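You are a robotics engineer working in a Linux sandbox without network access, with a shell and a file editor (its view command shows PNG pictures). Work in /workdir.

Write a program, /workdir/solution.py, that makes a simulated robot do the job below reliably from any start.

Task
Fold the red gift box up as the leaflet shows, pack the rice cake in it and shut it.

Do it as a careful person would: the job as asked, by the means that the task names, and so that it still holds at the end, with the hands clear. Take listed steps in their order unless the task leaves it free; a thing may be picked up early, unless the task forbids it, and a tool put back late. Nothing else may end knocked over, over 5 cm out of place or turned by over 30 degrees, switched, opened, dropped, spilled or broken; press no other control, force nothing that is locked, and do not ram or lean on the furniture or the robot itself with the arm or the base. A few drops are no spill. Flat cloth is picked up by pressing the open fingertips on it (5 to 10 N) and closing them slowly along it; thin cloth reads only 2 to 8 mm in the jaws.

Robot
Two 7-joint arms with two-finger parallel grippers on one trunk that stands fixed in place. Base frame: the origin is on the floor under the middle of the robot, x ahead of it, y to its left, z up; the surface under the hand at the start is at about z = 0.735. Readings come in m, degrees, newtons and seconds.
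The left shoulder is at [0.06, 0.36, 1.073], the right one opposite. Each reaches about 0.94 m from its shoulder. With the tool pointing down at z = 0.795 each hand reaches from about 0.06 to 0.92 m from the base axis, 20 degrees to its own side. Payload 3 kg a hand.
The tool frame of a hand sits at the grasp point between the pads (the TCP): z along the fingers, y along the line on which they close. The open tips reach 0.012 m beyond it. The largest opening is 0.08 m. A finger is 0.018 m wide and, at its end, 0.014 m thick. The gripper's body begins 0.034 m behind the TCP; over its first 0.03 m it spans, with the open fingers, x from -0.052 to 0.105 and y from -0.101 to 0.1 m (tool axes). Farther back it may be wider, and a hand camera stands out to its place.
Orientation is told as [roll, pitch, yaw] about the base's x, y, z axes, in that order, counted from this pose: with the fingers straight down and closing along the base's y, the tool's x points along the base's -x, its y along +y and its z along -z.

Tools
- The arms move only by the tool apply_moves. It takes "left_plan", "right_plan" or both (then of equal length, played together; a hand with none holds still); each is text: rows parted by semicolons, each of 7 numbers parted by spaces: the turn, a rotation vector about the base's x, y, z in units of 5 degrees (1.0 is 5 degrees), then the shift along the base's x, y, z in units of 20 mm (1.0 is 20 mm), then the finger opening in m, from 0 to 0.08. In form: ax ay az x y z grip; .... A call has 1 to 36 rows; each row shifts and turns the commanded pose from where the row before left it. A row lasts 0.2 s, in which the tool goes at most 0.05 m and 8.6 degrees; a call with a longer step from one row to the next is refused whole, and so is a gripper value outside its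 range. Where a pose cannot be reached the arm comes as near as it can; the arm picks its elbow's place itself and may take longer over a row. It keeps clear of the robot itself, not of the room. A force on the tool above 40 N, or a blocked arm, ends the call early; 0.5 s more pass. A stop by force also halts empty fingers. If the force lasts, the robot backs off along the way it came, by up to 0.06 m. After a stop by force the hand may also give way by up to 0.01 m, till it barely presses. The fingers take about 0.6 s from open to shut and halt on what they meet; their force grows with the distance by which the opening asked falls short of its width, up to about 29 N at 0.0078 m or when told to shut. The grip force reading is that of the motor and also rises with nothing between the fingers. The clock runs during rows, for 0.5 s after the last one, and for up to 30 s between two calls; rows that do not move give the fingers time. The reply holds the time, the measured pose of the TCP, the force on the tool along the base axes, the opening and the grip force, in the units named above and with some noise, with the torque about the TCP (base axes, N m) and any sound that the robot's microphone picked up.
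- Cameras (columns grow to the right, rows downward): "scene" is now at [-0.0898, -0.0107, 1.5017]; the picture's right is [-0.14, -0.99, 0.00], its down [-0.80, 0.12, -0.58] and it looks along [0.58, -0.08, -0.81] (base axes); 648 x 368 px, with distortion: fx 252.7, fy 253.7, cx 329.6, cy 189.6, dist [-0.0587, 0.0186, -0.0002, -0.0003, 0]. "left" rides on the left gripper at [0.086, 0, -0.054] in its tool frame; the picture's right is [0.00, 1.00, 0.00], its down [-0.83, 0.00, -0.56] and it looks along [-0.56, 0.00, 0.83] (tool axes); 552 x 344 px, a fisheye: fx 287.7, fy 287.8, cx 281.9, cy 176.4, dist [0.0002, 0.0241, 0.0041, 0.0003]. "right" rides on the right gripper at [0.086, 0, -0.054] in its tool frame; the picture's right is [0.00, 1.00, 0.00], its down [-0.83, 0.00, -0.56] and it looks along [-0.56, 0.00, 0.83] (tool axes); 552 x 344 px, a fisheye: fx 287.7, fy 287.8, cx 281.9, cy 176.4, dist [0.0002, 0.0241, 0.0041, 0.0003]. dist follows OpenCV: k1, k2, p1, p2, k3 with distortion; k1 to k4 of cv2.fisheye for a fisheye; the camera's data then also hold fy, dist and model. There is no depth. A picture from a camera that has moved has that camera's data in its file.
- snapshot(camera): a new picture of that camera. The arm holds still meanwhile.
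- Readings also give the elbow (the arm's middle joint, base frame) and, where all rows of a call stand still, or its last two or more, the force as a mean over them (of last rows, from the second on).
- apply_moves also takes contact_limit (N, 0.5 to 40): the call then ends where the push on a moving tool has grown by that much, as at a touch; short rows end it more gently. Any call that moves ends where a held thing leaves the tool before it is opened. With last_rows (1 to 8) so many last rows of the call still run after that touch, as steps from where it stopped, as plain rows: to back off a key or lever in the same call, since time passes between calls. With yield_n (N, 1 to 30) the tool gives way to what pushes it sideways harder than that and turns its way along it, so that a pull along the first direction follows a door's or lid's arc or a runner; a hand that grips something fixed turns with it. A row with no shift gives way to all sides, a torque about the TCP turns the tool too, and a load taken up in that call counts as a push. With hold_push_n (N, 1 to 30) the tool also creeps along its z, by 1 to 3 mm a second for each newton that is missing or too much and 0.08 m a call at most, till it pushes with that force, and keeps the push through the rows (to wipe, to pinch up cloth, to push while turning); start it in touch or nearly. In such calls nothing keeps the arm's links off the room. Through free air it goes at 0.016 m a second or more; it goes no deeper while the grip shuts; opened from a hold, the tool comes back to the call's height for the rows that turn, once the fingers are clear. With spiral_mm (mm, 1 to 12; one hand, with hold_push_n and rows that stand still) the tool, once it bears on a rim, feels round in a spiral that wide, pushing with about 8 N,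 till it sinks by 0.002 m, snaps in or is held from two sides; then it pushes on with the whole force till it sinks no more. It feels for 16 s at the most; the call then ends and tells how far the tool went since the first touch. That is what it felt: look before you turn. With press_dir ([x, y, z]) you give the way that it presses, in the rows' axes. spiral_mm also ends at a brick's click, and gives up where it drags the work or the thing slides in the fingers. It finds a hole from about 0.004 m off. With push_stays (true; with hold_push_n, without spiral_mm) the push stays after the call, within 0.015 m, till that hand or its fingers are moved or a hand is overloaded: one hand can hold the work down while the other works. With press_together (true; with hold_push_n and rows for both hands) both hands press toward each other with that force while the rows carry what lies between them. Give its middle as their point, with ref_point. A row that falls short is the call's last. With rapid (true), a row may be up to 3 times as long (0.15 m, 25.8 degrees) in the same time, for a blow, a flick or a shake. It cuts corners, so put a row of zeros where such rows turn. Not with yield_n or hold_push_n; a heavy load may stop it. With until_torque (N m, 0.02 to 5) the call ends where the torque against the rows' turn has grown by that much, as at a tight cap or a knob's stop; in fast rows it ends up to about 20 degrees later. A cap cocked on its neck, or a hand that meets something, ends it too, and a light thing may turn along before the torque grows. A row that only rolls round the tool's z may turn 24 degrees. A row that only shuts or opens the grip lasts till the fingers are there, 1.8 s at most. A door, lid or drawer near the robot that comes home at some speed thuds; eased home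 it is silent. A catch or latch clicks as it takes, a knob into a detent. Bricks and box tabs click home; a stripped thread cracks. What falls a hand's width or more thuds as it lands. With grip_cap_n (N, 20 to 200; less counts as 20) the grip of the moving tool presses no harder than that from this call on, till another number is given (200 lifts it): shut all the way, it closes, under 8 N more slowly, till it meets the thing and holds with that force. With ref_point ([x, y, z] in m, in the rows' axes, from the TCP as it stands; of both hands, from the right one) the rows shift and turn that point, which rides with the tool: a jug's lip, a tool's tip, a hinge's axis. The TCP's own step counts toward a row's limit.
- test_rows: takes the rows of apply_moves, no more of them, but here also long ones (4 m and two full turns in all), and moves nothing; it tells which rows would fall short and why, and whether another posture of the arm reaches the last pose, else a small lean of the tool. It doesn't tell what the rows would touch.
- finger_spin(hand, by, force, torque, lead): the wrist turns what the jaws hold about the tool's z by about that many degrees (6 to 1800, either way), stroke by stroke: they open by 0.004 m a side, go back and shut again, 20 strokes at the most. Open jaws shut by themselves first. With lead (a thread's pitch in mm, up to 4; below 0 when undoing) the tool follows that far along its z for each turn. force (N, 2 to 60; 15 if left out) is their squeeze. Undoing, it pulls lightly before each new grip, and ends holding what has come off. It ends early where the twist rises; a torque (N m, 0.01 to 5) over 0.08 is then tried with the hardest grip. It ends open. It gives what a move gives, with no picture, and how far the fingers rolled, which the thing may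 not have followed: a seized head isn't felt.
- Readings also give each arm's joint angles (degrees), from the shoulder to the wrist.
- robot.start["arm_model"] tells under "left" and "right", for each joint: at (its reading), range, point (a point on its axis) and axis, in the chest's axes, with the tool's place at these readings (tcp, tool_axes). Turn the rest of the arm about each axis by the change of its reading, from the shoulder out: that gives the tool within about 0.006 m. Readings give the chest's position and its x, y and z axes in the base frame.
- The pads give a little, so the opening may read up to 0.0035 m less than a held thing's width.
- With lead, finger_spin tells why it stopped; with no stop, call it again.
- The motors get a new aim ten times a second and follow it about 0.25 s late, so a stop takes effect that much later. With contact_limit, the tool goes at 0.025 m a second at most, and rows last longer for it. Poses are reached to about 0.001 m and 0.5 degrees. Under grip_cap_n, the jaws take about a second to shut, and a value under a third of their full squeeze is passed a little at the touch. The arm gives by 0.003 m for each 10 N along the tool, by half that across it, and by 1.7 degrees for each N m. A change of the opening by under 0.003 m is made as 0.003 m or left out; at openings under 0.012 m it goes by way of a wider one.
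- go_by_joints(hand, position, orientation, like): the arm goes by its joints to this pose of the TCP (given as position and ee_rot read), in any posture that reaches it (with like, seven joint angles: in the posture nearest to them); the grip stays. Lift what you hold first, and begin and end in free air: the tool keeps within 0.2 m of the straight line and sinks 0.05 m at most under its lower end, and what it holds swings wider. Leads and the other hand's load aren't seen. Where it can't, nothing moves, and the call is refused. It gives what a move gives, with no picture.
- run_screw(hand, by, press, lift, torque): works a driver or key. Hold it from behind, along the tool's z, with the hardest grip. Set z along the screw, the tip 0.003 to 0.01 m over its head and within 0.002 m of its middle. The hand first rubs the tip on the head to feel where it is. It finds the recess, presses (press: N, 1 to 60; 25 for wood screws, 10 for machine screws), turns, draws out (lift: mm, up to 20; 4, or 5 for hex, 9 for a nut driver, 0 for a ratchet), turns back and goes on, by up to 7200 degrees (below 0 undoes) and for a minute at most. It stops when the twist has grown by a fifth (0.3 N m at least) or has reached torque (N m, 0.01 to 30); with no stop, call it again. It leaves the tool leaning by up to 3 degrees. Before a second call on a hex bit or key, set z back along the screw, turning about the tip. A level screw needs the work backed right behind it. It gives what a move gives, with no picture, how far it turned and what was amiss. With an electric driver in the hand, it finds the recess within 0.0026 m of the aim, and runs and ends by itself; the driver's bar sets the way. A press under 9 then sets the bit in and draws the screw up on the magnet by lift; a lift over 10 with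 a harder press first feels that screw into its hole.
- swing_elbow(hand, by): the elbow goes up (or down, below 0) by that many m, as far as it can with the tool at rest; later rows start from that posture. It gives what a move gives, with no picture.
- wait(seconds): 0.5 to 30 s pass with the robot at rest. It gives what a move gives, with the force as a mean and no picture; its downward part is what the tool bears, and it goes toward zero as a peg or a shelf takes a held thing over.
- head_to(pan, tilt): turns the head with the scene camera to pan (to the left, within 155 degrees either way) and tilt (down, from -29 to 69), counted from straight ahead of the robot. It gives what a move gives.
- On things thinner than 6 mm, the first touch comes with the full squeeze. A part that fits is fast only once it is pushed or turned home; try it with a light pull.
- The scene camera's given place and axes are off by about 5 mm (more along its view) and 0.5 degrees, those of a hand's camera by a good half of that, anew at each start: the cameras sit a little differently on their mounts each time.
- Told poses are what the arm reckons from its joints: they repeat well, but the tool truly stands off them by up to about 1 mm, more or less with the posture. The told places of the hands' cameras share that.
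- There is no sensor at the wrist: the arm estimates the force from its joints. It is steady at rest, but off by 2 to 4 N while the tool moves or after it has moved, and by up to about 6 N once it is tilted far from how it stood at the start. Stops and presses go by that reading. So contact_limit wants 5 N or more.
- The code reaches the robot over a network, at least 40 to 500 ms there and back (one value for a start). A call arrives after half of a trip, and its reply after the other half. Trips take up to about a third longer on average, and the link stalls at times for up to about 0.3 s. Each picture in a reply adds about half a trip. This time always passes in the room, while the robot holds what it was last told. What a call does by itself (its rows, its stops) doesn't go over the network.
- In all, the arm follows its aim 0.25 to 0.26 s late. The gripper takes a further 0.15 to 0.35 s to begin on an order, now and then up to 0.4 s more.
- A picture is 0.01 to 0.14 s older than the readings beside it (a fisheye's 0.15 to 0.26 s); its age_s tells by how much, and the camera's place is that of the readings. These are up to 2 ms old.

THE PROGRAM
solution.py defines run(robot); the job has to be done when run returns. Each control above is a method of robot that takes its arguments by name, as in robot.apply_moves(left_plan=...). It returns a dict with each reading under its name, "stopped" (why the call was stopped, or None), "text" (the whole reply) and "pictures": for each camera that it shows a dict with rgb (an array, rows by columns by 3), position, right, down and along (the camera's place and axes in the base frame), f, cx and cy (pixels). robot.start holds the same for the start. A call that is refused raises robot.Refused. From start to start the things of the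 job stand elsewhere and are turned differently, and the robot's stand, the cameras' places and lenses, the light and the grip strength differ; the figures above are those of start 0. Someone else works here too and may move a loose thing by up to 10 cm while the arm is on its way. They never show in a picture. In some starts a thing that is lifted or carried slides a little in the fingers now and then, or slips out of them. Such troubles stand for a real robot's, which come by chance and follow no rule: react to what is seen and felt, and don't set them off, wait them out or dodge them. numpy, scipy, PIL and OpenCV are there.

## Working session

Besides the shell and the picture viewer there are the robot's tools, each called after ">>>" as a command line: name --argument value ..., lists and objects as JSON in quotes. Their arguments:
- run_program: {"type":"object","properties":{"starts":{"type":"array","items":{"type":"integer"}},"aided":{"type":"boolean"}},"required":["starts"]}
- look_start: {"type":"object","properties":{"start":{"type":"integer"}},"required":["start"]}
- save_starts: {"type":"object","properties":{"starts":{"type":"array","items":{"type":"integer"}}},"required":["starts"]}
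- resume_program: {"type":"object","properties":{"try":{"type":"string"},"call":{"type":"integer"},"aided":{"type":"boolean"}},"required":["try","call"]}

Start 0 reads:
time_s: 0.0
left_position: [0.6837, 0.1222, 1.0388]
left_ee_rot: [0.0, 0.0, 0.1]
left_force: [0.0, 0.0, 0.0]
left_ft_torque: [0.0, 0.0, 0.0]
left_finger_gap: 0.0801
left_grip_force: 0.1
left_joint angles: [17.9, 22.4, 3.5, 92.7, -1.4, 65.0, 21.8]
left_elbow: [0.246, 0.295, 1.3342]
right_position: [0.4678, -0.4632, 0.9985]
right_ee_rot: [-0.1, -0.1, 0.0]
right_force: [0.0, 0.0, 0.0]
right_ft_torque: [0.0, 0.0, 0.0]
right_finger_gap: 0.0801
right_grip_force: 0.0
right_joint angles: [-15.2, -16.3, 1.0, 148.0, 0.3, 48.2, -14.5]
right_elbow: [0.0511, -0.356, 1.3991]
chest position: [0.0002, 0.0001, 1.0732]
chest axes: [[1.0, 0.0, 0.0], [0.0, 1.0, 0.0], [0.0, 0.0, 1.0]]
head pan, tilt: [-8.2, 54.2]
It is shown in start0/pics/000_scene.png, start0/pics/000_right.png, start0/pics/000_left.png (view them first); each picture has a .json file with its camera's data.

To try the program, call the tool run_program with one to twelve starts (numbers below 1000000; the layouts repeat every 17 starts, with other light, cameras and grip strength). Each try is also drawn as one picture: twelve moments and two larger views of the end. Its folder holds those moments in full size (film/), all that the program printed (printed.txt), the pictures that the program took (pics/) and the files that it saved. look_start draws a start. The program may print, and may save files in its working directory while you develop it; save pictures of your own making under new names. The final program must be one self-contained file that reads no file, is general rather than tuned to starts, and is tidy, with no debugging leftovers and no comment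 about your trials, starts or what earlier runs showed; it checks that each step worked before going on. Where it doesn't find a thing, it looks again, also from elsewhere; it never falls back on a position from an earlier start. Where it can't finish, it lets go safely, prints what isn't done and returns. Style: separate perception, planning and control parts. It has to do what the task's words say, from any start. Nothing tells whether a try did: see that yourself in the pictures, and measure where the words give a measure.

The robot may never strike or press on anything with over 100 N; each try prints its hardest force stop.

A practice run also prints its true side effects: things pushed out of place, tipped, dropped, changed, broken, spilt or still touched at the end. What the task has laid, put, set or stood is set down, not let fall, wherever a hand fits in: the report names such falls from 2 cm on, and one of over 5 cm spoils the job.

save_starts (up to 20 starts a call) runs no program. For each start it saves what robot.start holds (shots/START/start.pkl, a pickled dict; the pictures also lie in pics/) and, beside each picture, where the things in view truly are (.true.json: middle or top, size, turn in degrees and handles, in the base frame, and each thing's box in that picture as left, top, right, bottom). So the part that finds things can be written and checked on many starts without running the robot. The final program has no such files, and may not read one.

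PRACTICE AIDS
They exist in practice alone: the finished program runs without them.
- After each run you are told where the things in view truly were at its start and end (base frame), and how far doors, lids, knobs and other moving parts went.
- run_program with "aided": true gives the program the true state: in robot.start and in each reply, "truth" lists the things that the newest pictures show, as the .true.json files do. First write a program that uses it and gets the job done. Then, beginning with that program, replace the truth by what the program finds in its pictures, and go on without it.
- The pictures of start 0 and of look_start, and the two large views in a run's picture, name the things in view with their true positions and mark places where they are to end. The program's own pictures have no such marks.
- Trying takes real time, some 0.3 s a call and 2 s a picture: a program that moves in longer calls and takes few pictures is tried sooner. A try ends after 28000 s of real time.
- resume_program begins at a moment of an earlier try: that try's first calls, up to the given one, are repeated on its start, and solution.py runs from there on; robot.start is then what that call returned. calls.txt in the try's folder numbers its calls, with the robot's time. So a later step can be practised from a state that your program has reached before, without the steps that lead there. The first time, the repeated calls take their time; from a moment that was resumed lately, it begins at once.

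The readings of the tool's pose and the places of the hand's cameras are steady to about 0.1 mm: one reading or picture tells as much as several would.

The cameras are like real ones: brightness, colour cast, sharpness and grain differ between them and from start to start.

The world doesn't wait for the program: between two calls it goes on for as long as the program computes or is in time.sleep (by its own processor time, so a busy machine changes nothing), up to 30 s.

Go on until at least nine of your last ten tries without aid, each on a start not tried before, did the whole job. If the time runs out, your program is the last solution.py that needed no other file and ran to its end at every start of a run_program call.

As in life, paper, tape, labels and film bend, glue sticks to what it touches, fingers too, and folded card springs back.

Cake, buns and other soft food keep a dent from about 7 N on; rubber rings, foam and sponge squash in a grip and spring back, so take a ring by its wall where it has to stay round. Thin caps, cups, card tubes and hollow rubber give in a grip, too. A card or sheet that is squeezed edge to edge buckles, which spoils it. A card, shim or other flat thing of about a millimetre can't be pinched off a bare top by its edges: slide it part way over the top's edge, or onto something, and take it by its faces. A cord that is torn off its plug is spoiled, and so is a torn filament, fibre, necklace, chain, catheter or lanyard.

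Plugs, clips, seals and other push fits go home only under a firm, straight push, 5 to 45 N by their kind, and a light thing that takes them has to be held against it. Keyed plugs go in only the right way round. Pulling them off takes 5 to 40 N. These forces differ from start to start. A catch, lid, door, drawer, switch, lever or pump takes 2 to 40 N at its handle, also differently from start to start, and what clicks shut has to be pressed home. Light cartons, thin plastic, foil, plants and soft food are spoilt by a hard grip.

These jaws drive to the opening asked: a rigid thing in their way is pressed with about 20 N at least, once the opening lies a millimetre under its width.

```bash
cd /workdir; ls -laR . | head -50; for f in start0/pics/*.json; do echo $f; cat $f; echo; done; nproc; free -g; python3 -V
```

```text
.:
total 16
drwxr-xr-x  4 agent agent 4096 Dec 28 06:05 .
drwxr-xr-x 22 root  root  4096 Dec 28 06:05 ..
drwxr-xr-x  2 agent agent 4096 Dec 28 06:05 pics
drwxr-xr-x  3 agent agent 4096 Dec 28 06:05 start0

./pics:
total 8
drwxr-xr-x 2 agent agent 4096 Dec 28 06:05 .
drwxr-xr-x 4 agent agent 4096 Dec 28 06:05 ..

./start0:
total 12
drwxr-xr-x 3 agent agent 4096 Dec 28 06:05 .
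drwxr-xr-x 4 agent agent 4096 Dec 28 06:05 ..
drwxr-xr-x 2 agent agent 4096 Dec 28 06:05 pics

./start0/pics:
total 920
drwxr-xr-x 2 agent agent   4096 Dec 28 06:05 .
drwxr-xr-x 3 agent agent   4096 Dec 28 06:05 ..
-rw-r--r-- 1 agent agent    270 Jan  1  1970 000_left.json
-rw-r--r-- 1 agent agent 271721 Jan  1  1970 000_left.png
-rw-r--r-- 1 agent agent    273 Jan  1  1970 000_right.json
-rw-r--r-- 1 agent agent 267953 Jan  1  1970 000_right.png
-rw-r--r-- 1 agent agent    281 Jan  1  1970 000_scene.json
-rw-r--r-- 1 agent agent 374952 Jan  1  1970 000_scene.png
start0/pics/000_left.json
{"position": [0.5972, 0.1223, 1.0915], "right": [-0.0019, 1.0, 0.0005], "down": [0.8274, 0.0013, 0.5615], "along": [0.5615, 0.0014, -0.8274], "f": 287.7, "cx": 281.9, "cy": 176.4, "fy": 287.8, "dist": [0.0002, 0.0241, 0.0041, 0.0003], "model": "fisheye", "age_s": 0.216}
start0/pics/000_right.json
{"position": [0.3822, -0.4641, 1.0536], "right": [-0.0001, 1.0, -0.0002], "down": [0.8263, 0.0003, 0.5633], "along": [0.5633, -0.0001, -0.8263], "f": 287.7, "cx": 281.9, "cy": 176.4, "fy": 287.8, "dist": [0.0002, 0.0241, 0.0041, 0.0003], "model": "fisheye", "age_s": 0.237}
start0/pics/000_scene.json
{"position": [-0.0898, -0.0107, 1.5017], "right": [-0.1433, -0.9897, 0.0], "down": [-0.8029, 0.1163, -0.5847], "along": [0.5786, -0.0838, -0.8113], "f": 252.7, "cx": 329.6, "cy": 189.6, "fy": 253.7, "dist": [-0.0587, 0.0186, -0.0002, -0.0003, 0], "model": "radial", "age_s": 0.045}
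2
               total        used        free      shared  buff/cache   available
Mem:               3           0           3           0           0           3
Swap:              0           0           0
Python 3.13.15
```

View /workdir/start0/pics/000_scene.png

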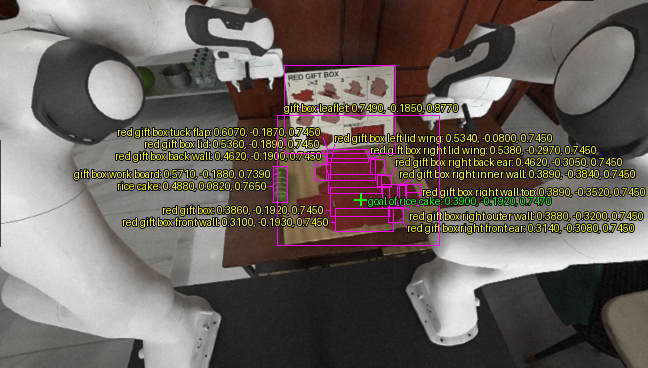

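View /workdir/start0/pics/000_right.png

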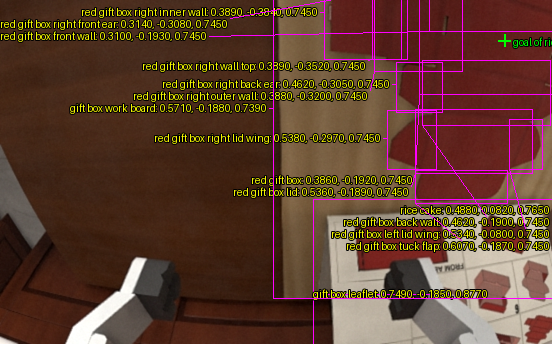

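View /workdir/start0/pics/000_left.png

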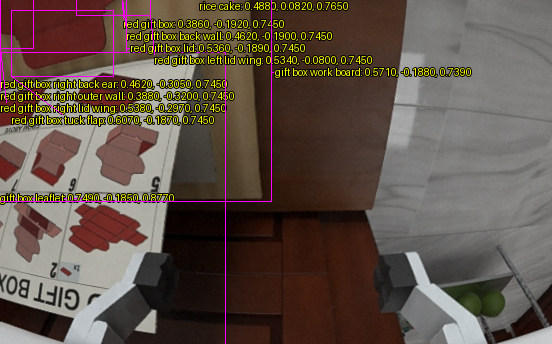

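>>> save_starts --starts '[0,1,2,3,4,5,6,7,8,9,10,11,12,13,14,15,16]'

```text
shots/0: start.pkl, pics/000_scene.true.json, pics/000_right.true.json, pics/000_left.true.json
shots/1: start.pkl, pics/000_scene.true.json, pics/000_right.true.json, pics/000_left.true.json
shots/2: start.pkl, pics/000_scene.true.json, pics/000_right.true.json, pics/000_left.true.json
shots/3: start.pkl, pics/000_scene.true.json, pics/000_right.true.json, pics/000_left.true.json
shots/4: start.pkl, pics/000_scene.true.json, pics/000_right.true.json, pics/000_left.true.json
shots/5: start.pkl, pics/000_scene.true.json, pics/000_right.true.json, pics/000_left.true.json
shots/6: start.pkl, pics/000_scene.true.json, pics/000_right.true.json, pics/000_left.true.json
shots/7: start.pkl, pics/000_scene.true.json, pics/000_right.true.json, pics/000_left.true.json
shots/8: start.pkl, pics/000_scene.true.json, pics/000_right.true.json, pics/000_left.true.json
shots/9: start.pkl, pics/000_scene.true.json, pics/000_right.true.json, pics/000_left.true.json
shots/10: start.pkl, pics/000_scene.true.json, pics/000_right.true.json, pics/000_left.true.json
shots/11: start.pkl, pics/000_scene.true.json, pics/000_right.true.json, pics/000_left.true.json
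shots/12: start.pkl, pics/000_scene.true.json, pics/000_right.true.json, pics/000_left.true.json
shots/13: start.pkl, pics/000_scene.true.json, pics/000_right.true.json, pics/000_left.true.json
shots/14: start.pkl, pics/000_scene.true.json, pics/000_right.true.json, pics/000_left.true.json
shots/15: start.pkl, pics/000_scene.true.json, pics/000_right.true.json, pics/000_left.true.json
shots/16: start.pkl, pics/000_scene.true.json, pics/000_right.true.json, pics/000_left.true.json
```

>>> look_start --start 1

```text
time_s: 0.0
left_position: [0.5948, 0.2669, 1.079]
left_ee_rot: [0.0, -0.1, 0.1]
left_force: [0.0, 0.0, 0.0]
left_ft_torque: [0.0, 0.0, 0.0]
left_finger_gap: 0.0799
left_grip_force: 0.1
left_joint angles: [7.5, -1.2, 2.4, 118.8, 0.0, 62.3, 10.0]
left_elbow: [0.1349, 0.347, 1.3909]
right_position: [0.56, -0.2613, 1.0751]
right_ee_rot: [0.0, 0.0, 0.1]
right_force: [0.0, 0.0, 0.0]
right_ft_torque: [0.0, 0.0, 0.0]
right_finger_gap: 0.0799
right_grip_force: 0.1
right_joint angles: [6.3, -6.6, 4.7, 125.6, 0.6, 61.0, 10.6]
right_elbow: [0.1051, -0.3481, 1.3961]
chest position: [0.0001, -0.0001, 1.073]
chest axes: [[1.0, 0.0004, 0.0], [-0.0004, 1.0, 0.0], [0.0, 0.0, 1.0]]
head pan, tilt: [12.2, 53.3]
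pictures: runs/002_start1/pics/000_scene.png, runs/002_start1/pics/000_right.png, runs/002_start1/pics/000_left.png
```

```bash
cd /workdir; ls -R shots/0 runs pics; cat shots/0/pics/000_scene.true.json; python3 -c "
import pickle
d=pickle.load(open('shots/0/start.pkl','rb'))
for k,v in d.items():
    if k!='pictures': print(k,':',v)
print({k:{a:(b if a!='rgb' else b.shape) for a,b in v.items()} for k,v in d['pictures'].items()})
"
```

```text
pics:

runs:
002_start1

runs/002_start1:
pics

runs/002_start1/pics:
000_left.json
000_left.png
000_right.json
000_right.png
000_scene.json
000_scene.png

shots/0:
pics
start.pkl

shots/0/pics:
000_left.json
000_left.png
000_left.true.json
000_right.json
000_right.png
000_right.true.json
000_scene.json
000_scene.png
000_scene.true.json
{"time_s": 0.0, "things": [{"name": "red gift box", "centre": [0.386, -0.192, 0.745], "size": [0.196, 0.093, 0.003], "yaw": -89.0, "tilt": 0, "foot_top_z": [0.744, 0.747], "box": [330, 187, 389, 216]}, {"name": "rice cake", "centre": [0.488, 0.082, 0.765], "size": [0.142, 0.046, 0.041], "yaw": -3.0, "tilt": 0, "foot_top_z": [0.744, 0.785], "box": [273, 166, 287, 202]}, {"name": "red gift box inside", "top": [0.39, -0.192, 0.747], "size": [0.152, 0.066], "yaw": -89.0}, {"name": "red gift box right inner wall", "centre": [0.389, -0.384, 0.745], "handles": [[0.39, -0.406, 0.745]], "moves": "turns", "axis": [-1.0, -0.02, 0.0], "pivot": [0.389, -0.356, 0.745], "now": -0.0, "shut_open": [90.0, 0.0], "box": [399, 184, 421, 205]}, {"name": "red gift box right wall top", "centre": [0.389, -0.352, 0.745], "moves": "turns", "axis": [-1.0, -0.02, 0.0], "pivot": [0.389, -0.349, 0.745], "now": -0.0, "shut_open": [90.0, 0.0], "box": [397, 185, 406, 205]}, {"name": "red gift box right back ear", "centre": [0.462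, -0.305, 0.745], "handles": [[0.459, -0.32, 0.745]], "moves": "turns", "axis": [-1.0, -0.02, 0.0], "pivot": [0.464, -0.285, 0.745], "now": 0.0, "shut_open": [90.0, 0.0], "box": [377, 175, 391, 186]}, {"name": "red gift box right outer wall", "centre": [0.388, -0.32, 0.745], "moves": "turns", "axis": [-1.0, -0.02, 0.0], "pivot": [0.388, -0.29, 0.745], "now": 0.0, "shut_open": [90.0, 0.0], "box": [382, 184, 405, 208]}, {"name": "red gift box right lid wing", "centre": [0.538, -0.297, 0.745], "handles": [[0.547, -0.318, 0.745]], "moves": "turns", "axis": [-1.0, -0.02, 0.0], "pivot": [0.536, -0.276, 0.745], "now": 0.0, "shut_open": [90.0, 0.0], "box": [370, 159, 384, 174]}, {"name": "red gift box right front ear", "centre": [0.314, -0.308, 0.745], "handles": [[0.317, -0.322, 0.745]], "moves": "turns", "axis": [-1.0, -0.02, 0.0], "pivot": [0.311, -0.288, 0.745], "now": -0.0, "shut_open": [90.0, 0.0], "box": [388, 207, 403, 222]}, {"name": "red gift box back wall", "centre": [0.462, -0.19, 0.745], "moves": "turns", "axis": [0.02, -1.0, 0.0], "pivot": [0.432, -0.191, 0.745], "now": -0.0, "shut_open": [90.0, 0.0], "box": [328, 174, 381, 193]}, {"name": "gift box leaflet", "centre": [0.749, -0.185, 0.877], "size": [0.42, 0.193, 0.265], "yaw": -89.0, "tilt": 0, "foot_top_z": [0.744, 1.009], "box": [284, 65, 395, 153]}, {"name": "red gift box lid", "centre": [0.536, -0.189, 0.745], "moves": "turns", "axis": [0.02, -1.0, 0.0], "pivot": [0.491, -0.19, 0.745], "now": -0.0, "shut_open": [90.0, 0.0], "box": [326, 158, 375, 180]}, {"name": "red gift box left lid wing", "centre": [0.534, -0.08, 0.745], "handles": [[0.542, -0.06, 0.745]], "moves": "turns", "axis": [1.0, 0.02, 0.0], "pivot": [0.533, -0.102, 0.745], "now": 0.0, "shut_open": [90.0, 0.0], "box": [315, 164, 330, 180]}, {"name":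 "gift box work board", "centre": [0.571, -0.188, 0.739], "size": [0.55, 0.62, 0.009], "yaw": -89.0, "tilt": 0, "foot_top_z": [0.735, 0.744], "box": [277, 115, 439, 245]}, {"name": "red gift box tuck flap", "centre": [0.607, -0.187, 0.745], "handles": [[0.625, -0.187, 0.745]], "moves": "turns", "axis": [0.02, -1.0, 0.0], "pivot": [0.581, -0.188, 0.745], "now": -0.0, "shut_open": [90.0, 0.0], "box": [327, 149, 368, 162]}, {"name": "red gift box front wall", "centre": [0.31, -0.193, 0.745], "moves": "turns", "axis": [-0.02, 1.0, 0.0], "pivot": [0.339, -0.193, 0.745], "now": 0.0, "shut_open": [90.0, 0.0], "box": [335, 208, 393, 231]}]}stopped : None
text : time_s: 0.0
left_position: [0.6837, 0.1222, 1.0388]
left_ee_rot: [0.0, 0.0, 0.1]
left_force: [0.0, 0.0, 0.0]
left_ft_torque: [0.0, 0.0, 0.0]
left_finger_gap: 0.0801
left_grip_force: 0.1
left_joint angles: [17.9, 22.4, 3.5, 92.7, -1.4, 65.0, 21.8]
left_elbow: [0.246, 0.295, 1.3342]
right_position: [0.4678, -0.4632, 0.9985]
right_ee_rot: [-0.1, -0.1, 0.0]
right_force: [0.0, 0.0, 0.0]
right_ft_torque: [0.0, 0.0, 0.0]
right_finger_gap: 0.0801
right_grip_force: 0.0
right_joint angles: [-15.2, -16.3, 1.0, 148.0, 0.3, 48.2, -14.5]
right_elbow: [0.0511, -0.356, 1.3991]
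chest position: [0.0002, 0.0001, 1.0732]
chest axes: [[1.0, 0.0, 0.0], [0.0, 1.0, 0.0], [0.0, 0.0, 1.0]]
head pan, tilt: [-8.2, 54.2]
time_s : 0.0
left_position : [0.6837, 0.1222, 1.0388]
left_ee_rot : [0.0, 0.0, 0.1]
left_force : [0.0, 0.0, 0.0]
left_ft_torque : [0.0, 0.0, 0.0]
left_finger_gap : 0.0801
left_grip_force : 0.1
left_joint angles : [17.9, 22.4, 3.5, 92.7, -1.4, 65.0, 21.8]
left_elbow : [0.246, 0.295, 1.3342]
right_position : [0.4678, -0.4632, 0.9985]
right_ee_rot : [-0.1, -0.1, 0.0]
right_force : [0.0, 0.0, 0.0]
right_ft_torque : [0.0, 0.0, 0.0]
right_finger_gap : 0.0801
right_grip_force : 0.0
right_joint angles : [-15.2, -16.3, 1.0, 148.0, 0.3, 48.2, -14.5]
right_elbow : [0.0511, -0.356, 1.3991]
chest position : [0.0002, 0.0001, 1.0732]
chest axes : [[1.0, 0.0, 0.0], [0.0, 1.0, 0.0], [0.0, 0.0, 1.0]]
head pan, tilt : [-8.2, 54.2]
arm_model : {'left': {'at': [17.89, 22.43, 3.49, 92.67, -1.45, 64.96, 21.8], 'range': [[-164.0, 164.0], [-99.0, 99.0], [-164.0, 164.0], [6.0, 174.0], [-164.0, 164.0], [-33.0, 179.0], [-209.0, 119.0]], 'point': [[0.06, 0.36, 0.0], [0.06, 0.36, 0.0], [0.1747, 0.323, 0.2921], [0.2456, 0.2948, 0.2607], [0.602, 0.1549, 0.1728], [0.602, 0.1549, 0.1728], [0.6837, 0.1223, 0.0658]], 'axis': [[0.0, 0.0, -1.0], [0.3073, 0.9516, 0.0], [-0.3631, 0.1172, -0.9244], [0.3603, 0.9326, -0.0232], [-0.8415, 0.3357, 0.4234], [0.3704, 0.9289, -0.0004], [0.0003, 0.0002, 1.0]], 'slides': [False, False, False, False, False, False, False], 'tcp': [0.6836, 0.1223, -0.0342], 'tool_axes': [[-1.0, -0.0011, 0.0003], [-0.0011, 1.0, -0.0002], [-0.0003, -0.0002, -1.0]]}, 'right': {'at': [-15.21, -16.26, 0.98, 147.98, 0.33, 48.16, -14.48], 'range': [[-164.0, 164.0], [-99.0, 99.0], [-164.0, 164.0], [6.0, 174.0], [-164.0, 164.0], [-33.0, 179.0], [-209.0, 119.0]], 'point':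 [[0.06, -0.36, 0.0], [0.06, -0.36, 0.0], [-0.0254, -0.3368, 0.3034], [0.0514, -0.3562, 0.3265], [0.3821, -0.4413, 0.1324], [0.3821, -0.4413, 0.1324], [0.4675, -0.4634, 0.0256]], 'axis': [[0.0, 0.0, 1.0], [0.2623, 0.965, 0.0], [-0.2702, 0.0734, 0.96], [0.2464, 0.9692, -0.0048], [0.7225, -0.187, -0.6656], [0.2502, 0.9682, -0.0004], [0.0017, -0.0009, -1.0]], 'slides': [False, False, False, False, False, False, False], 'tcp': [0.4677, -0.4634, -0.0744], 'tool_axes': [[-1.0, 0.0002, -0.0017], [0.0002, 1.0, -0.0009], [0.0017, -0.0009, -1.0]]}}
{'scene': {'position': array([-0.0898, -0.0107,  1.5017]), 'right': array([-0.1433, -0.9897,  0.    ]), 'down': array([-0.8029,  0.1163, -0.5847]), 'along': array([ 0.5786, -0.0838, -0.8113]), 'f': 252.7, 'cx': 329.6, 'cy': 189.6, 'fy': 253.7, 'dist': array([-0.0587,  0.0186, -0.0002, -0.0003,  0.    ]), 'model': 'radial', 'age_s': 0.045, 'rgb': (368, 648, 3)}, 'right': {'position': array([ 0.3822, -0.4641,  1.0536]), 'right': array([-1.e-04,  1.e+00, -2.e-04]), 'down': array([8.263e-01, 3.000e-04, 5.633e-01]), 'along': array([ 5.633e-01, -1.000e-04, -8.263e-01]), 'f': 287.7, 'cx': 281.9, 'cy': 176.4, 'fy': 287.8, 'dist': array([0.0002, 0.0241, 0.0041, 0.0003]), 'model': 'fisheye', 'age_s': 0.237, 'rgb': (344, 552, 3)}, 'left': {'position': array([0.5972, 0.1223, 1.0915]), 'right': array([-1.9e-03,  1.0e+00,  5.0e-04]), 'down': array([0.8274, 0.0013, 0.5615]), 'along': array([ 0.5615,  0.0014, -0.8274]), 'f': 287.7, 'cx': 281.9, 'cy': 176.4, 'fy': 287.8, 'dist': array([0.0002, 0.0241, 0.0041, 0.0003]), 'model': 'fisheye', 'age_s': 0.216, 'rgb': (344, 552, 3)}}
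```

View /workdir/runs/002_start1/pics/000_scene.png

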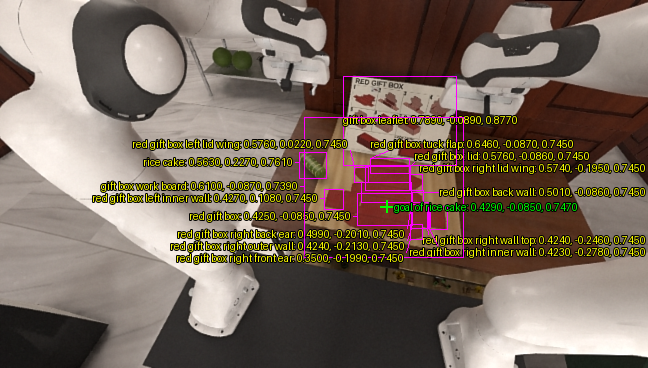

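```bash
cd /workdir; mkdir -p dev; cat > dev/t1.py <<'E'
import json,pickle,cv2,numpy as np
for s in range(17):
    th={}
    for c in ['scene','left','right']:
        for t in json.load(open(f'shots/{s}/pics/000_{c}.true.json'))['things']:
            th[t['name']]=t
    d=pickle.load(open(f'shots/{s}/start.pkl','rb'))
    print(s,'box',th['red gift box']['centre'],th['red gift box']['size'],th['red gift box']['yaw'],'| cake',th.get('rice cake',{}).get('centre'),th.get('rice cake',{}).get('size'),th.get('rice cake',{}).get('yaw'),'| board',th['gift box work board']['centre'],th['gift box work board']['size'],th['gift box work board']['yaw'],'| leaf',th['gift box leaflet']['centre'],th['gift box leaflet']['yaw'], d['chest position'])
    print('    ',[n for n in th if 'gift box' not in n], len(th), d['left_position'],d['right_position'])
ims=[]
for s in range(17):
    d=pickle.load(open(f'shots/{s}/start.pkl','rb'))
    ims.append(d['pictures']['scene']['rgb'][:,:,::-1])
ims.append(ims[0]*0)
cv2.imwrite('dev/m1.png',np.vstack([np.hstack(ims[i*3:i*3+3]) for i in range(3)]))
cv2.imwrite('dev/m2.png',np.vstack([np.hstack(ims[i*3:i*3+3]) for i in range(3,6)]))
cv2.imwrite('dev/z.png',cv2.resize(ims[1][60:270,290:480],None,fx=5,fy=5,interpolation=cv2.INTER_CUBIC))
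E
python3 dev/t1.py
```

```text
0 box [0.386, -0.192, 0.745] [0.196, 0.093, 0.003] -89.0 | cake [0.488, 0.082, 0.765] [0.142, 0.046, 0.041] -3.0 | board [0.571, -0.188, 0.739] [0.55, 0.62, 0.009] -89.0 | leaf [0.749, -0.185, 0.877] -89.0 [0.0002, 0.0001, 1.0732]
     ['rice cake'] 16 [0.6837, 0.1222, 1.0388] [0.4678, -0.4632, 0.9985]
1 box [0.425, -0.085, 0.745] [0.196, 0.093, 0.003] -91.0 | cake [0.563, 0.227, 0.761] [0.142, 0.046, 0.041] 50.0 | board [0.61, -0.087, 0.739] [0.55, 0.62, 0.009] -91.0 | leaf [0.789, -0.089, 0.877] -91.0 [0.0001, -0.0001, 1.073]
     ['rice cake'] 16 [0.5948, 0.2669, 1.079] [0.56, -0.2613, 1.0751]
2 box [0.37, -0.021, 0.745] [0.196, 0.093, 0.003] -90.0 | cake [0.546, 0.253, 0.765] [0.142, 0.046, 0.041] -139.0 | board [0.555, -0.02, 0.739] [0.55, 0.62, 0.009] -90.0 | leaf [0.734, -0.019, 0.877] -90.0 [0.0, -0.0, 1.0729]
     ['rice cake'] 16 [0.5272, 0.2596, 1.0254] [0.5388, -0.1479, 1.044]Traceback (most recent call last):
  File "/workdir/dev/t1.py", line 8, in <module>
    print(s,'box',th['red gift box']['centre'],th['red gift box']['size'],th['red gift box']['yaw'],'| cake',th.get('rice cake',{}).get('centre'),th.get('rice cake',{}).get('size'),th.get('rice cake',{}).get('yaw'),'| board',th['gift box work board']['centre'],th['gift box work board']['size'],th['gift box work board']['yaw'],'| leaf',th['gift box leaflet']['centre'],th['gift box leaflet']['yaw'], d['chest position'])
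                                                                                                                                                                                                                                 ~~^^^^^^^^^^^^^^^^^^^^^^^
KeyError: 'gift box work board'
```

View /workdir/dev/m1.png

```text
The path /workdir/dev/m1.png does not exist. Please provide a valid path.
```

View /workdir/dev/z.png

```text
The path /workdir/dev/z.png does not exist. Please provide a valid path.
```

```bash
cd /workdir; cat > dev/t1.py <<'E'
import json,pickle,cv2,numpy as np
for s in range(17):
    th={}
    for c in ['scene','left','right']:
        for t in json.load(open(f'shots/{s}/pics/000_{c}.true.json'))['things']:
            th[t['name']]=t
    d=pickle.load(open(f'shots/{s}/start.pkl','rb'))
    g=lambda n:(th.get(n,{}).get('centre'),th.get(n,{}).get('yaw'))
    print(s,'box',g('red gift box'),th['red gift box']['size'],'| cake',g('rice cake'),th.get('rice cake',{}).get('size'),'| board',g('gift box work board'),'| leaf',g('gift box leaflet'))
    print('    ',[n for n in th if 'gift box' not in n], len(th), d['left_position'],d['right_position'],d['head pan, tilt'])
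ims=[]
for s in range(17):
    d=pickle.load(open(f'shots/{s}/start.pkl','rb'))
    ims.append(d['pictures']['scene']['rgb'][:,:,::-1])
ims.append(ims[0]*0)
cv2.imwrite('dev/m1.png',np.vstack([np.hstack(ims[i*3:i*3+3]) for i in range(3)]))
cv2.imwrite('dev/m2.png',np.vstack([np.hstack(ims[i*3:i*3+3]) for i in range(3,6)]))
cv2.imwrite('dev/z.png',cv2.resize(ims[1][60:270,290:480],None,fx=5,fy=5,interpolation=cv2.INTER_CUBIC))
E
python3 dev/t1.py
```

```text
0 box ([0.386, -0.192, 0.745], -89.0) [0.196, 0.093, 0.003] | cake ([0.488, 0.082, 0.765], -3.0) [0.142, 0.046, 0.041] | board ([0.571, -0.188, 0.739], -89.0) | leaf ([0.749, -0.185, 0.877], -89.0)
     ['rice cake'] 16 [0.6837, 0.1222, 1.0388] [0.4678, -0.4632, 0.9985] [-8.2, 54.2]
1 box ([0.425, -0.085, 0.745], -91.0) [0.196, 0.093, 0.003] | cake ([0.563, 0.227, 0.761], 50.0) [0.142, 0.046, 0.041] | board ([0.61, -0.087, 0.739], -91.0) | leaf ([0.789, -0.089, 0.877], -91.0)
     ['rice cake'] 16 [0.5948, 0.2669, 1.079] [0.56, -0.2613, 1.0751] [12.2, 53.3]
2 box ([0.37, -0.021, 0.745], -90.0) [0.196, 0.093, 0.003] | cake ([0.546, 0.253, 0.765], -139.0) [0.142, 0.046, 0.041] | board ([0.555, -0.02, 0.739], -90.0) | leaf ([0.734, -0.019, 0.877], -90.0)
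     ['rice cake'] 16 [0.5272, 0.2596, 1.0254] [0.5388, -0.1479, 1.044] [3.7, 54.5]
3 box ([0.409, -0.23, 0.745], -88.0) [0.196, 0.093, 0.003] | cake ([0.55, 0.029, 0.765], -34.0) [0.142, 0.046, 0.041] | board (None, None) | leaf (None, None)
     ['rice cake'] 16 [0.5627, 0.0431, 0.9809] [0.421, -0.3946, 1.0498] [-7.2, 52.9]
4 box ([0.376, -0.14, 0.745], -86.0) [0.196, 0.093, 0.003] | cake ([0.486, 0.136, 0.765], -11.0) [0.142, 0.046, 0.041] | board ([0.56, -0.129, 0.739], -86.0) | leaf ([0.739, -0.118, 0.877], -86.0)
     ['rice cake'] 16 [0.6577, 0.171, 1.0625] [0.5169, -0.3964, 1.0555] [-5.9, 55.4]
5 box ([0.464, -0.135, 0.745], -88.0) [0.196, 0.093, 0.003] | cake ([0.605, 0.141, 0.765], 11.0) [0.142, 0.046, 0.041] | board (None, None) | leaf (None, None)
     ['rice cake'] 16 [0.5515, 0.1596, 0.9787] [0.4606, -0.3177, 1.019] [-6.7, 51.9]
6 box ([0.434, -0.14, 0.745], -91.0) [0.196, 0.093, 0.003] | cake ([0.545, 0.095, 0.765], 59.0) [0.142, 0.046, 0.041] | board (None, None) | leaf ([0.798, -0.148, 0.877], -91.0)
     ['rice cake'] 16 [0.5049, 0.105, 1.0287] [0.6016, -0.311, 1.055] [-1.4, 52.1]
7 box ([0.617, -0.108, 0.745], -43.0) [0.196, 0.093, 0.003] | cake ([0.569, 0.121, 0.765], 51.0) [0.142, 0.046, 0.041] | board (None, None) | leaf ([0.866, 0.158, 0.877], -43.0)
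     ['rice cake'] 16 [0.5797, 0.2252, 1.0394] [0.4657, -0.2821, 1.0077] [1.3, 48.8]
8 box ([0.432, -0.186, 0.745], -93.0) [0.196, 0.093, 0.003] | cake ([0.484, 0.213, 0.756], 18.0) [0.142, 0.046, 0.041] | board ([0.617, -0.197, 0.739], -93.0) | leaf (None, None)
     ['rice cake'] 16 [0.6516, 0.1128, 1.0522] [0.4359, -0.3355, 1.0394] [-6.9, 54.5]
9 box ([0.431, -0.131, 0.745], -91.0) [0.196, 0.093, 0.003] | cake ([0.556, 0.11, 0.765], 127.0) [0.142, 0.046, 0.041] | board ([0.616, -0.134, 0.739], -91.0) | leaf ([0.795, -0.137, 0.877], -91.0)
     ['rice cake'] 16 [0.6282, 0.1348, 1.0804] [0.5913, -0.2995, 1.0304] [1.5, 51.8]
10 box ([0.385, -0.126, 0.745], -89.0) [0.196, 0.093, 0.003] | cake ([0.511, 0.109, 0.765], -166.0) [0.142, 0.046, 0.041] | board ([0.57, -0.121, 0.739], -89.0) | leaf ([0.748, -0.117, 0.877], -89.0)
     ['rice cake'] 16 [0.6543, 0.2261, 1.0794] [0.5012, -0.2802, 1.0541] [3.3, 54.4]
11 box ([0.421, -0.139, 0.745], -89.0) [0.196, 0.093, 0.003] | cake ([0.598, 0.118, 0.765], 64.0) [0.142, 0.046, 0.041] | board ([0.606, -0.137, 0.739], -89.0) | leaf (None, None)
     ['rice cake'] 16 [0.5989, 0.1066, 1.0046] [0.5058, -0.2582, 1.0092] [-10.6, 54.5]
12 box ([0.437, -0.17, 0.745], -88.0) [0.196, 0.093, 0.003] | cake ([0.479, 0.181, 0.756], -2.0) [0.142, 0.046, 0.041] | board ([0.622, -0.164, 0.739], -88.0) | leaf ([0.8, -0.158, 0.877], -88.0)
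     ['rice cake'] 16 [0.6755, 0.172, 1.065] [0.5142, -0.3473, 1.0684] [-4.5, 53.5]
13 box ([0.42, -0.109, 0.745], -89.0) [0.196, 0.093, 0.003] | cake ([0.524, 0.124, 0.765], -92.0) [0.142, 0.046, 0.041] | board ([0.605, -0.105, 0.739], -89.0) | leaf (None, None)
     ['rice cake'] 16 [0.5706, 0.2298, 1.0499] [0.5683, -0.3811, 1.0107] [2.2, 53.7]
14 box ([0.383, -0.075, 0.745], -89.0) [0.196, 0.093, 0.003] | cake ([0.549, 0.181, 0.765], -161.0) [0.142, 0.046, 0.041] | board ([0.568, -0.073, 0.739], -89.0) | leaf ([0.746, -0.071, 0.877], -89.0)
     ['rice cake'] 16 [0.5235, 0.1679, 1.0735] [0.5639, -0.3127, 0.9969] [5.6, 53.0]
15 box ([0.364, -0.133, 0.745], -88.0) [0.196, 0.093, 0.003] | cake ([0.507, 0.112, 0.765], 130.0) [0.142, 0.046, 0.041] | board (None, None) | leaf (None, None)
     ['rice cake'] 16 [0.4787, 0.0784, 1.016] [0.4214, -0.3166, 1.0433] [-8.4, 55.0]
16 box ([0.476, -0.072, 0.745], -87.0) [0.196, 0.093, 0.003] | cake ([0.621, 0.244, 0.761], -33.0) [0.142, 0.046, 0.041] | board (None, None) | leaf (None, None)
     ['rice cake'] 16 [0.5447, 0.3038, 1.0377] [0.4751, -0.2458, 1.0588] [7.3, 50.1]
```

View /workdir/dev/m1.png

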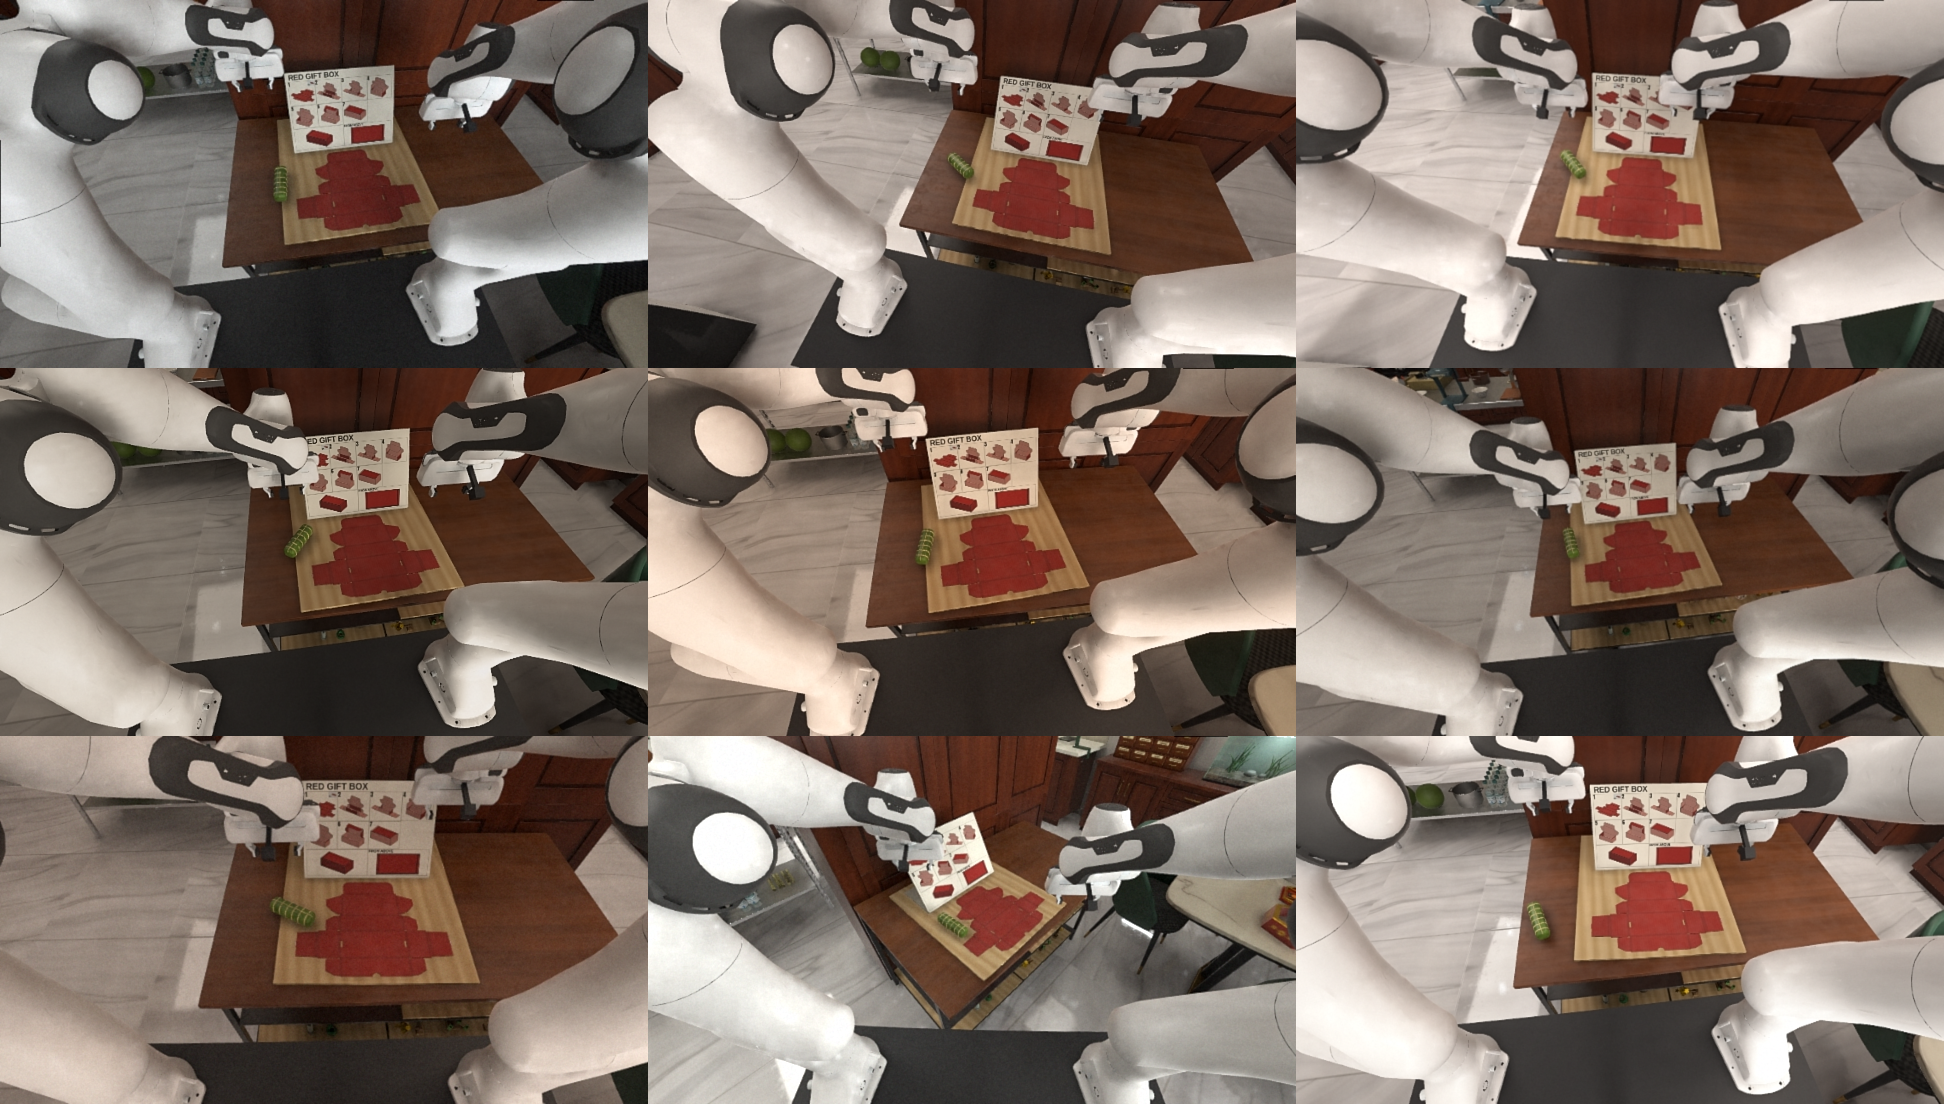

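View /workdir/dev/z.png

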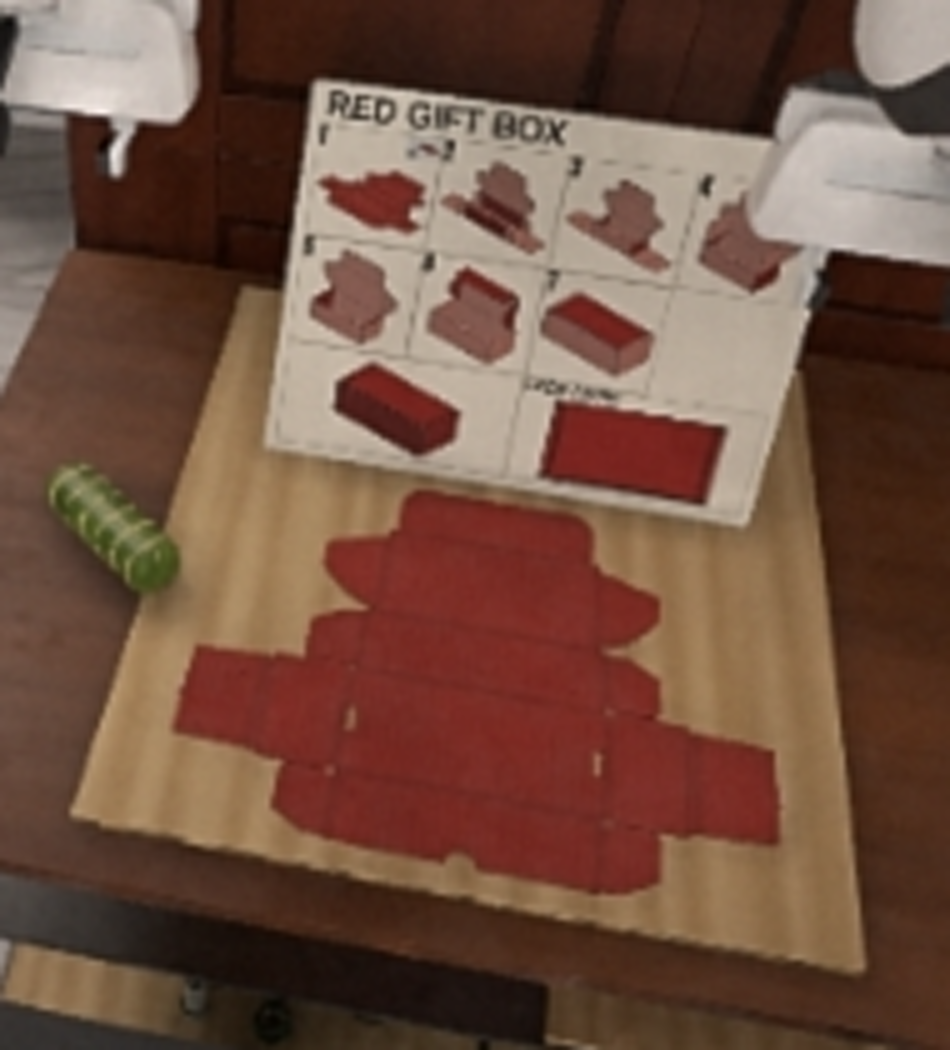

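```bash
cd /workdir; cat > dev/t2.py <<'E'
import json,pickle,cv2,numpy as np
seen={}
for s in range(17):
    th={}
    for c in ['scene','left','right']:
        for t in json.load(open(f'shots/{s}/pics/000_{c}.true.json'))['things']:
            th[t['name']]=t
    b=th['red gift box']; a=np.radians(b['yaw']+90)
    R=np.array([[np.cos(a),np.sin(a),0],[-np.sin(a),np.cos(a),0],[0,0,1]])
    for n,t in th.items():
        for k in ['centre','pivot','top']:
            if k in t: seen.setdefault((n,k),[]).append(R@(np.array(t[k])-b['centre']))
        if 'handles' in t: seen.setdefault((n,'handle'),[]).append(R@(np.array(t['handles'][0])-b['centre']))
for k in sorted(seen):
    v=np.array(seen[k])*1000
    print(k,len(v),np.round(v.mean(0),1),np.round(v.std(0),1))
print(np.round(np.array(seen[('rice cake','centre')])*1000))
E
python3 dev/t2.py
cat > solution.py <<'E'
import numpy as np, cv2
from scipy.spatial.transform import Rotation as Rot
R0=np.diag([-1.,1,-1])
def mat(rpy): return Rot.from_euler('xyz',rpy,degrees=True).as_matrix()@R0
def run(robot):
    st=dict(robot.start)
    def go(h,p,rpy,g=0.08):
        nonlocal st
        p0=np.array(st[h+'_position']);Ra=mat(st[h+'_ee_rot'])
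        rv=Rot.from_matrix(mat(rpy)@Ra.T).as_rotvec(degrees=True);d=np.array(p)-p0
        n=int(max(np.linalg.norm(rv)/6,np.linalg.norm(d)/0.03,1))+1
        row=' '.join('%.4f'%v for v in [*(rv/n/5),*(d/n/0.02),g])
        st=robot.apply_moves(**{h+'_plan':';'.join([row]*n)})
        print(st['text'],list(st.get('pictures',{})))
    print(robot.start['truth'])
    print([m for m in dir(robot) if not m.startswith('_')])
    go('left',[0.45,0.35,1.05],[0,0,0])
    go('right',[0.58,-0.085,0.98],[0,-15,0])
    robot.snapshot(camera='right')
    for y,z in [(0.0,0.97),(-0.17,0.97),(-0.17,0.89),(0.0,0.89)]:
        go('right',[0.67,y,z],[0,-15,0])
        robot.snapshot(camera='right')
    go('right',[0.45,-0.085,1.0],[0,20,0])
    robot.snapshot(camera='right')
    go('right',[0.43,-0.24,0.84],[0,20,0])
    robot.snapshot(camera='right')
    go('right',[0.55,-0.15,0.84],[0,20,0])
    robot.snapshot(camera='right')
    go('right',[0.32,-0.15,0.84],[0,20,0])
    robot.snapshot(camera='right')
E
```

```text
('gift box leaflet', 'centre') 10 [ 3.637e+02 -1.000e-01  1.320e+02] [0.5 1.9 0. ]
('gift box work board', 'centre') 11 [185.  -0.  -6.] [0.2 1.2 0. ]
('red gift box', 'centre') 17 [0. 0. 0.] [0. 0. 0.]
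('red gift box back wall', 'centre') 14 [76.   0.1  0. ] [0.  0.6 0. ]
('red gift box back wall', 'pivot') 14 [46.5  0.3  0. ] [0.5 0.4 0. ]
('red gift box front wall', 'centre') 8 [-75.8   0.3   0. ] [0.4 0.6 0. ]
('red gift box front wall', 'pivot') 8 [-46.5   0.1   0. ] [0.5 0.4 0. ]
('red gift box inside', 'top') 17 [4.  0.1 2. ] [0.1 0.3 0. ]
('red gift box left back ear', 'centre') 13 [ 74.6 115.1   0. ] [0.6 0.5 0. ]
('red gift box left back ear', 'handle') 13 [ 71.1 129.4   0. ] [0.8 0.5 0. ]
('red gift box left back ear', 'pivot') 13 [76.8 94.8  0. ] [0.5 0.6 0. ]
('red gift box left front ear', 'centre') 3 [-74.3 115.4   0. ] [0.5 0.5 0. ]
('red gift box left front ear', 'handle') 3 [-70.4 129.7   0. ] [0.1 0.9 0. ]
('red gift box left front ear', 'pivot') 3 [-76.3  95.3   0. ] [0.5 0.4 0. ]
('red gift box left inner wall', 'centre') 12 [  0.4 192.9   0. ] [1.2 0.4 0. ]
('red gift box left inner wall', 'handle') 12 [  0.3 214.5   0. ] [1.3 0.4 0. ]
('red gift box left inner wall', 'pivot') 12 [  0.4 164.4   0. ] [0.8 0.4 0. ]
('red gift box left lid wing', 'centre') 16 [150.1 108.2   0. ] [0.7 0.9 0. ]
('red gift box left lid wing', 'handle') 16 [158.7 128.9   0. ] [0.8 0.8 0. ]
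('red gift box left lid wing', 'pivot') 16 [148.8  87.    0. ] [0.7 0.9 0. ]
('red gift box left outer wall', 'centre') 6 [  0.5 128.1   0. ] [0.5 0.  0. ]
('red gift box left outer wall', 'pivot') 6 [ 0.2 98.7  0. ] [0.4 0.5 0. ]
('red gift box left wall top', 'centre') 8 [  0.5 160.9   0. ] [0.9 0.4 0. ]
('red gift box left wall top', 'pivot') 8 [  0.4 157.7   0. ] [0.9 0.5 0. ]
('red gift box lid', 'centre') 14 [150.4  -0.    0. ] [0.4 0.9 0. ]
('red gift box lid', 'pivot') 14 [1.053e+02 1.000e-01 0.000e+00] [0.4 0.7 0. ]
('red gift box right back ear', 'centre') 16 [  74.3 -114.8    0. ] [0.8 0.5 0. ]
('red gift box right back ear', 'handle') 16 [  70.6 -129.5    0. ] [0.9 0.4 0. ]
('red gift box right back ear', 'pivot') 16 [ 76.6 -94.8   0. ] [0.7 0.4 0. ]
('red gift box right front ear', 'centre') 14 [ -74.6 -114.9    0. ] [0.8 0.5 0. ]
('red gift box right front ear', 'handle') 14 [ -70.9 -129.3    0. ] [0.9 0.5 0. ]
('red gift box right front ear', 'pivot') 14 [-76.8 -94.8   0. ] [0.7 0.5 0. ]
('red gift box right inner wall', 'centre') 16 [  -0.3 -192.7    0. ] [1.2 0.5 0. ]
('red gift box right inner wall', 'handle') 16 [  -0.4 -214.1    0. ] [1.3 0.2 0. ]
('red gift box right inner wall', 'pivot') 16 [  -0.2 -164.     0. ] [1.1 0.2 0. ]
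('red gift box right lid wing', 'centre') 16 [ 149.7 -108.3    0. ] [0.7 0.9 0. ]
('red gift box right lid wing', 'handle') 16 [ 158.6 -129.1    0. ] [0.9 0.8 0. ]
('red gift box right lid wing', 'pivot') 16 [148.6 -86.9   0. ] [0.7 0.8 0. ]
('red gift box right outer wall', 'centre') 16 [  -0.3 -127.9    0. ] [0.8 0.3 0. ]
('red gift box right outer wall', 'pivot') 16 [ -0.1 -98.2   0. ] [0.5 0.3 0. ]
('red gift box right wall top', 'centre') 17 [-1.000e-01 -1.606e+02  0.000e+00] [1.1 0.5 0. ]
('red gift box right wall top', 'pivot') 17 [-1.000e-01 -1.572e+02  0.000e+00] [1.1 0.3 0. ]
('red gift box tuck flap', 'centre') 11 [ 2.211e+02 -1.000e-01  0.000e+00] [0.4 1.4 0. ]
('red gift box tuck flap', 'handle') 11 [ 2.392e+02 -1.000e-01  0.000e+00] [0.5 1.4 0. ]
('red gift box tuck flap', 'pivot') 11 [195.1  -0.    0. ] [0.3 1.1 0. ]
('rice cake', 'centre') 17 [129.1 270.2  18.5] [39.  48.2  3. ]
[[107. 272.  20.]
 [133. 314.  16.]
 [176. 274.  20.]
 [150. 254.  20.]
 [129. 268.  20.]
 [151. 271.  20.]
 [107. 237.  20.]
 [135. 191.  20.]
 [ 31. 401.  11.]
 [121. 243.  20.]
 [130. 233.  20.]
 [181. 254.  20.]
 [ 54. 349.  11.]
 [108. 231.  20.]
 [170. 253.  20.]
 [151. 240.  20.]
 [161. 308.  16.]]
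```

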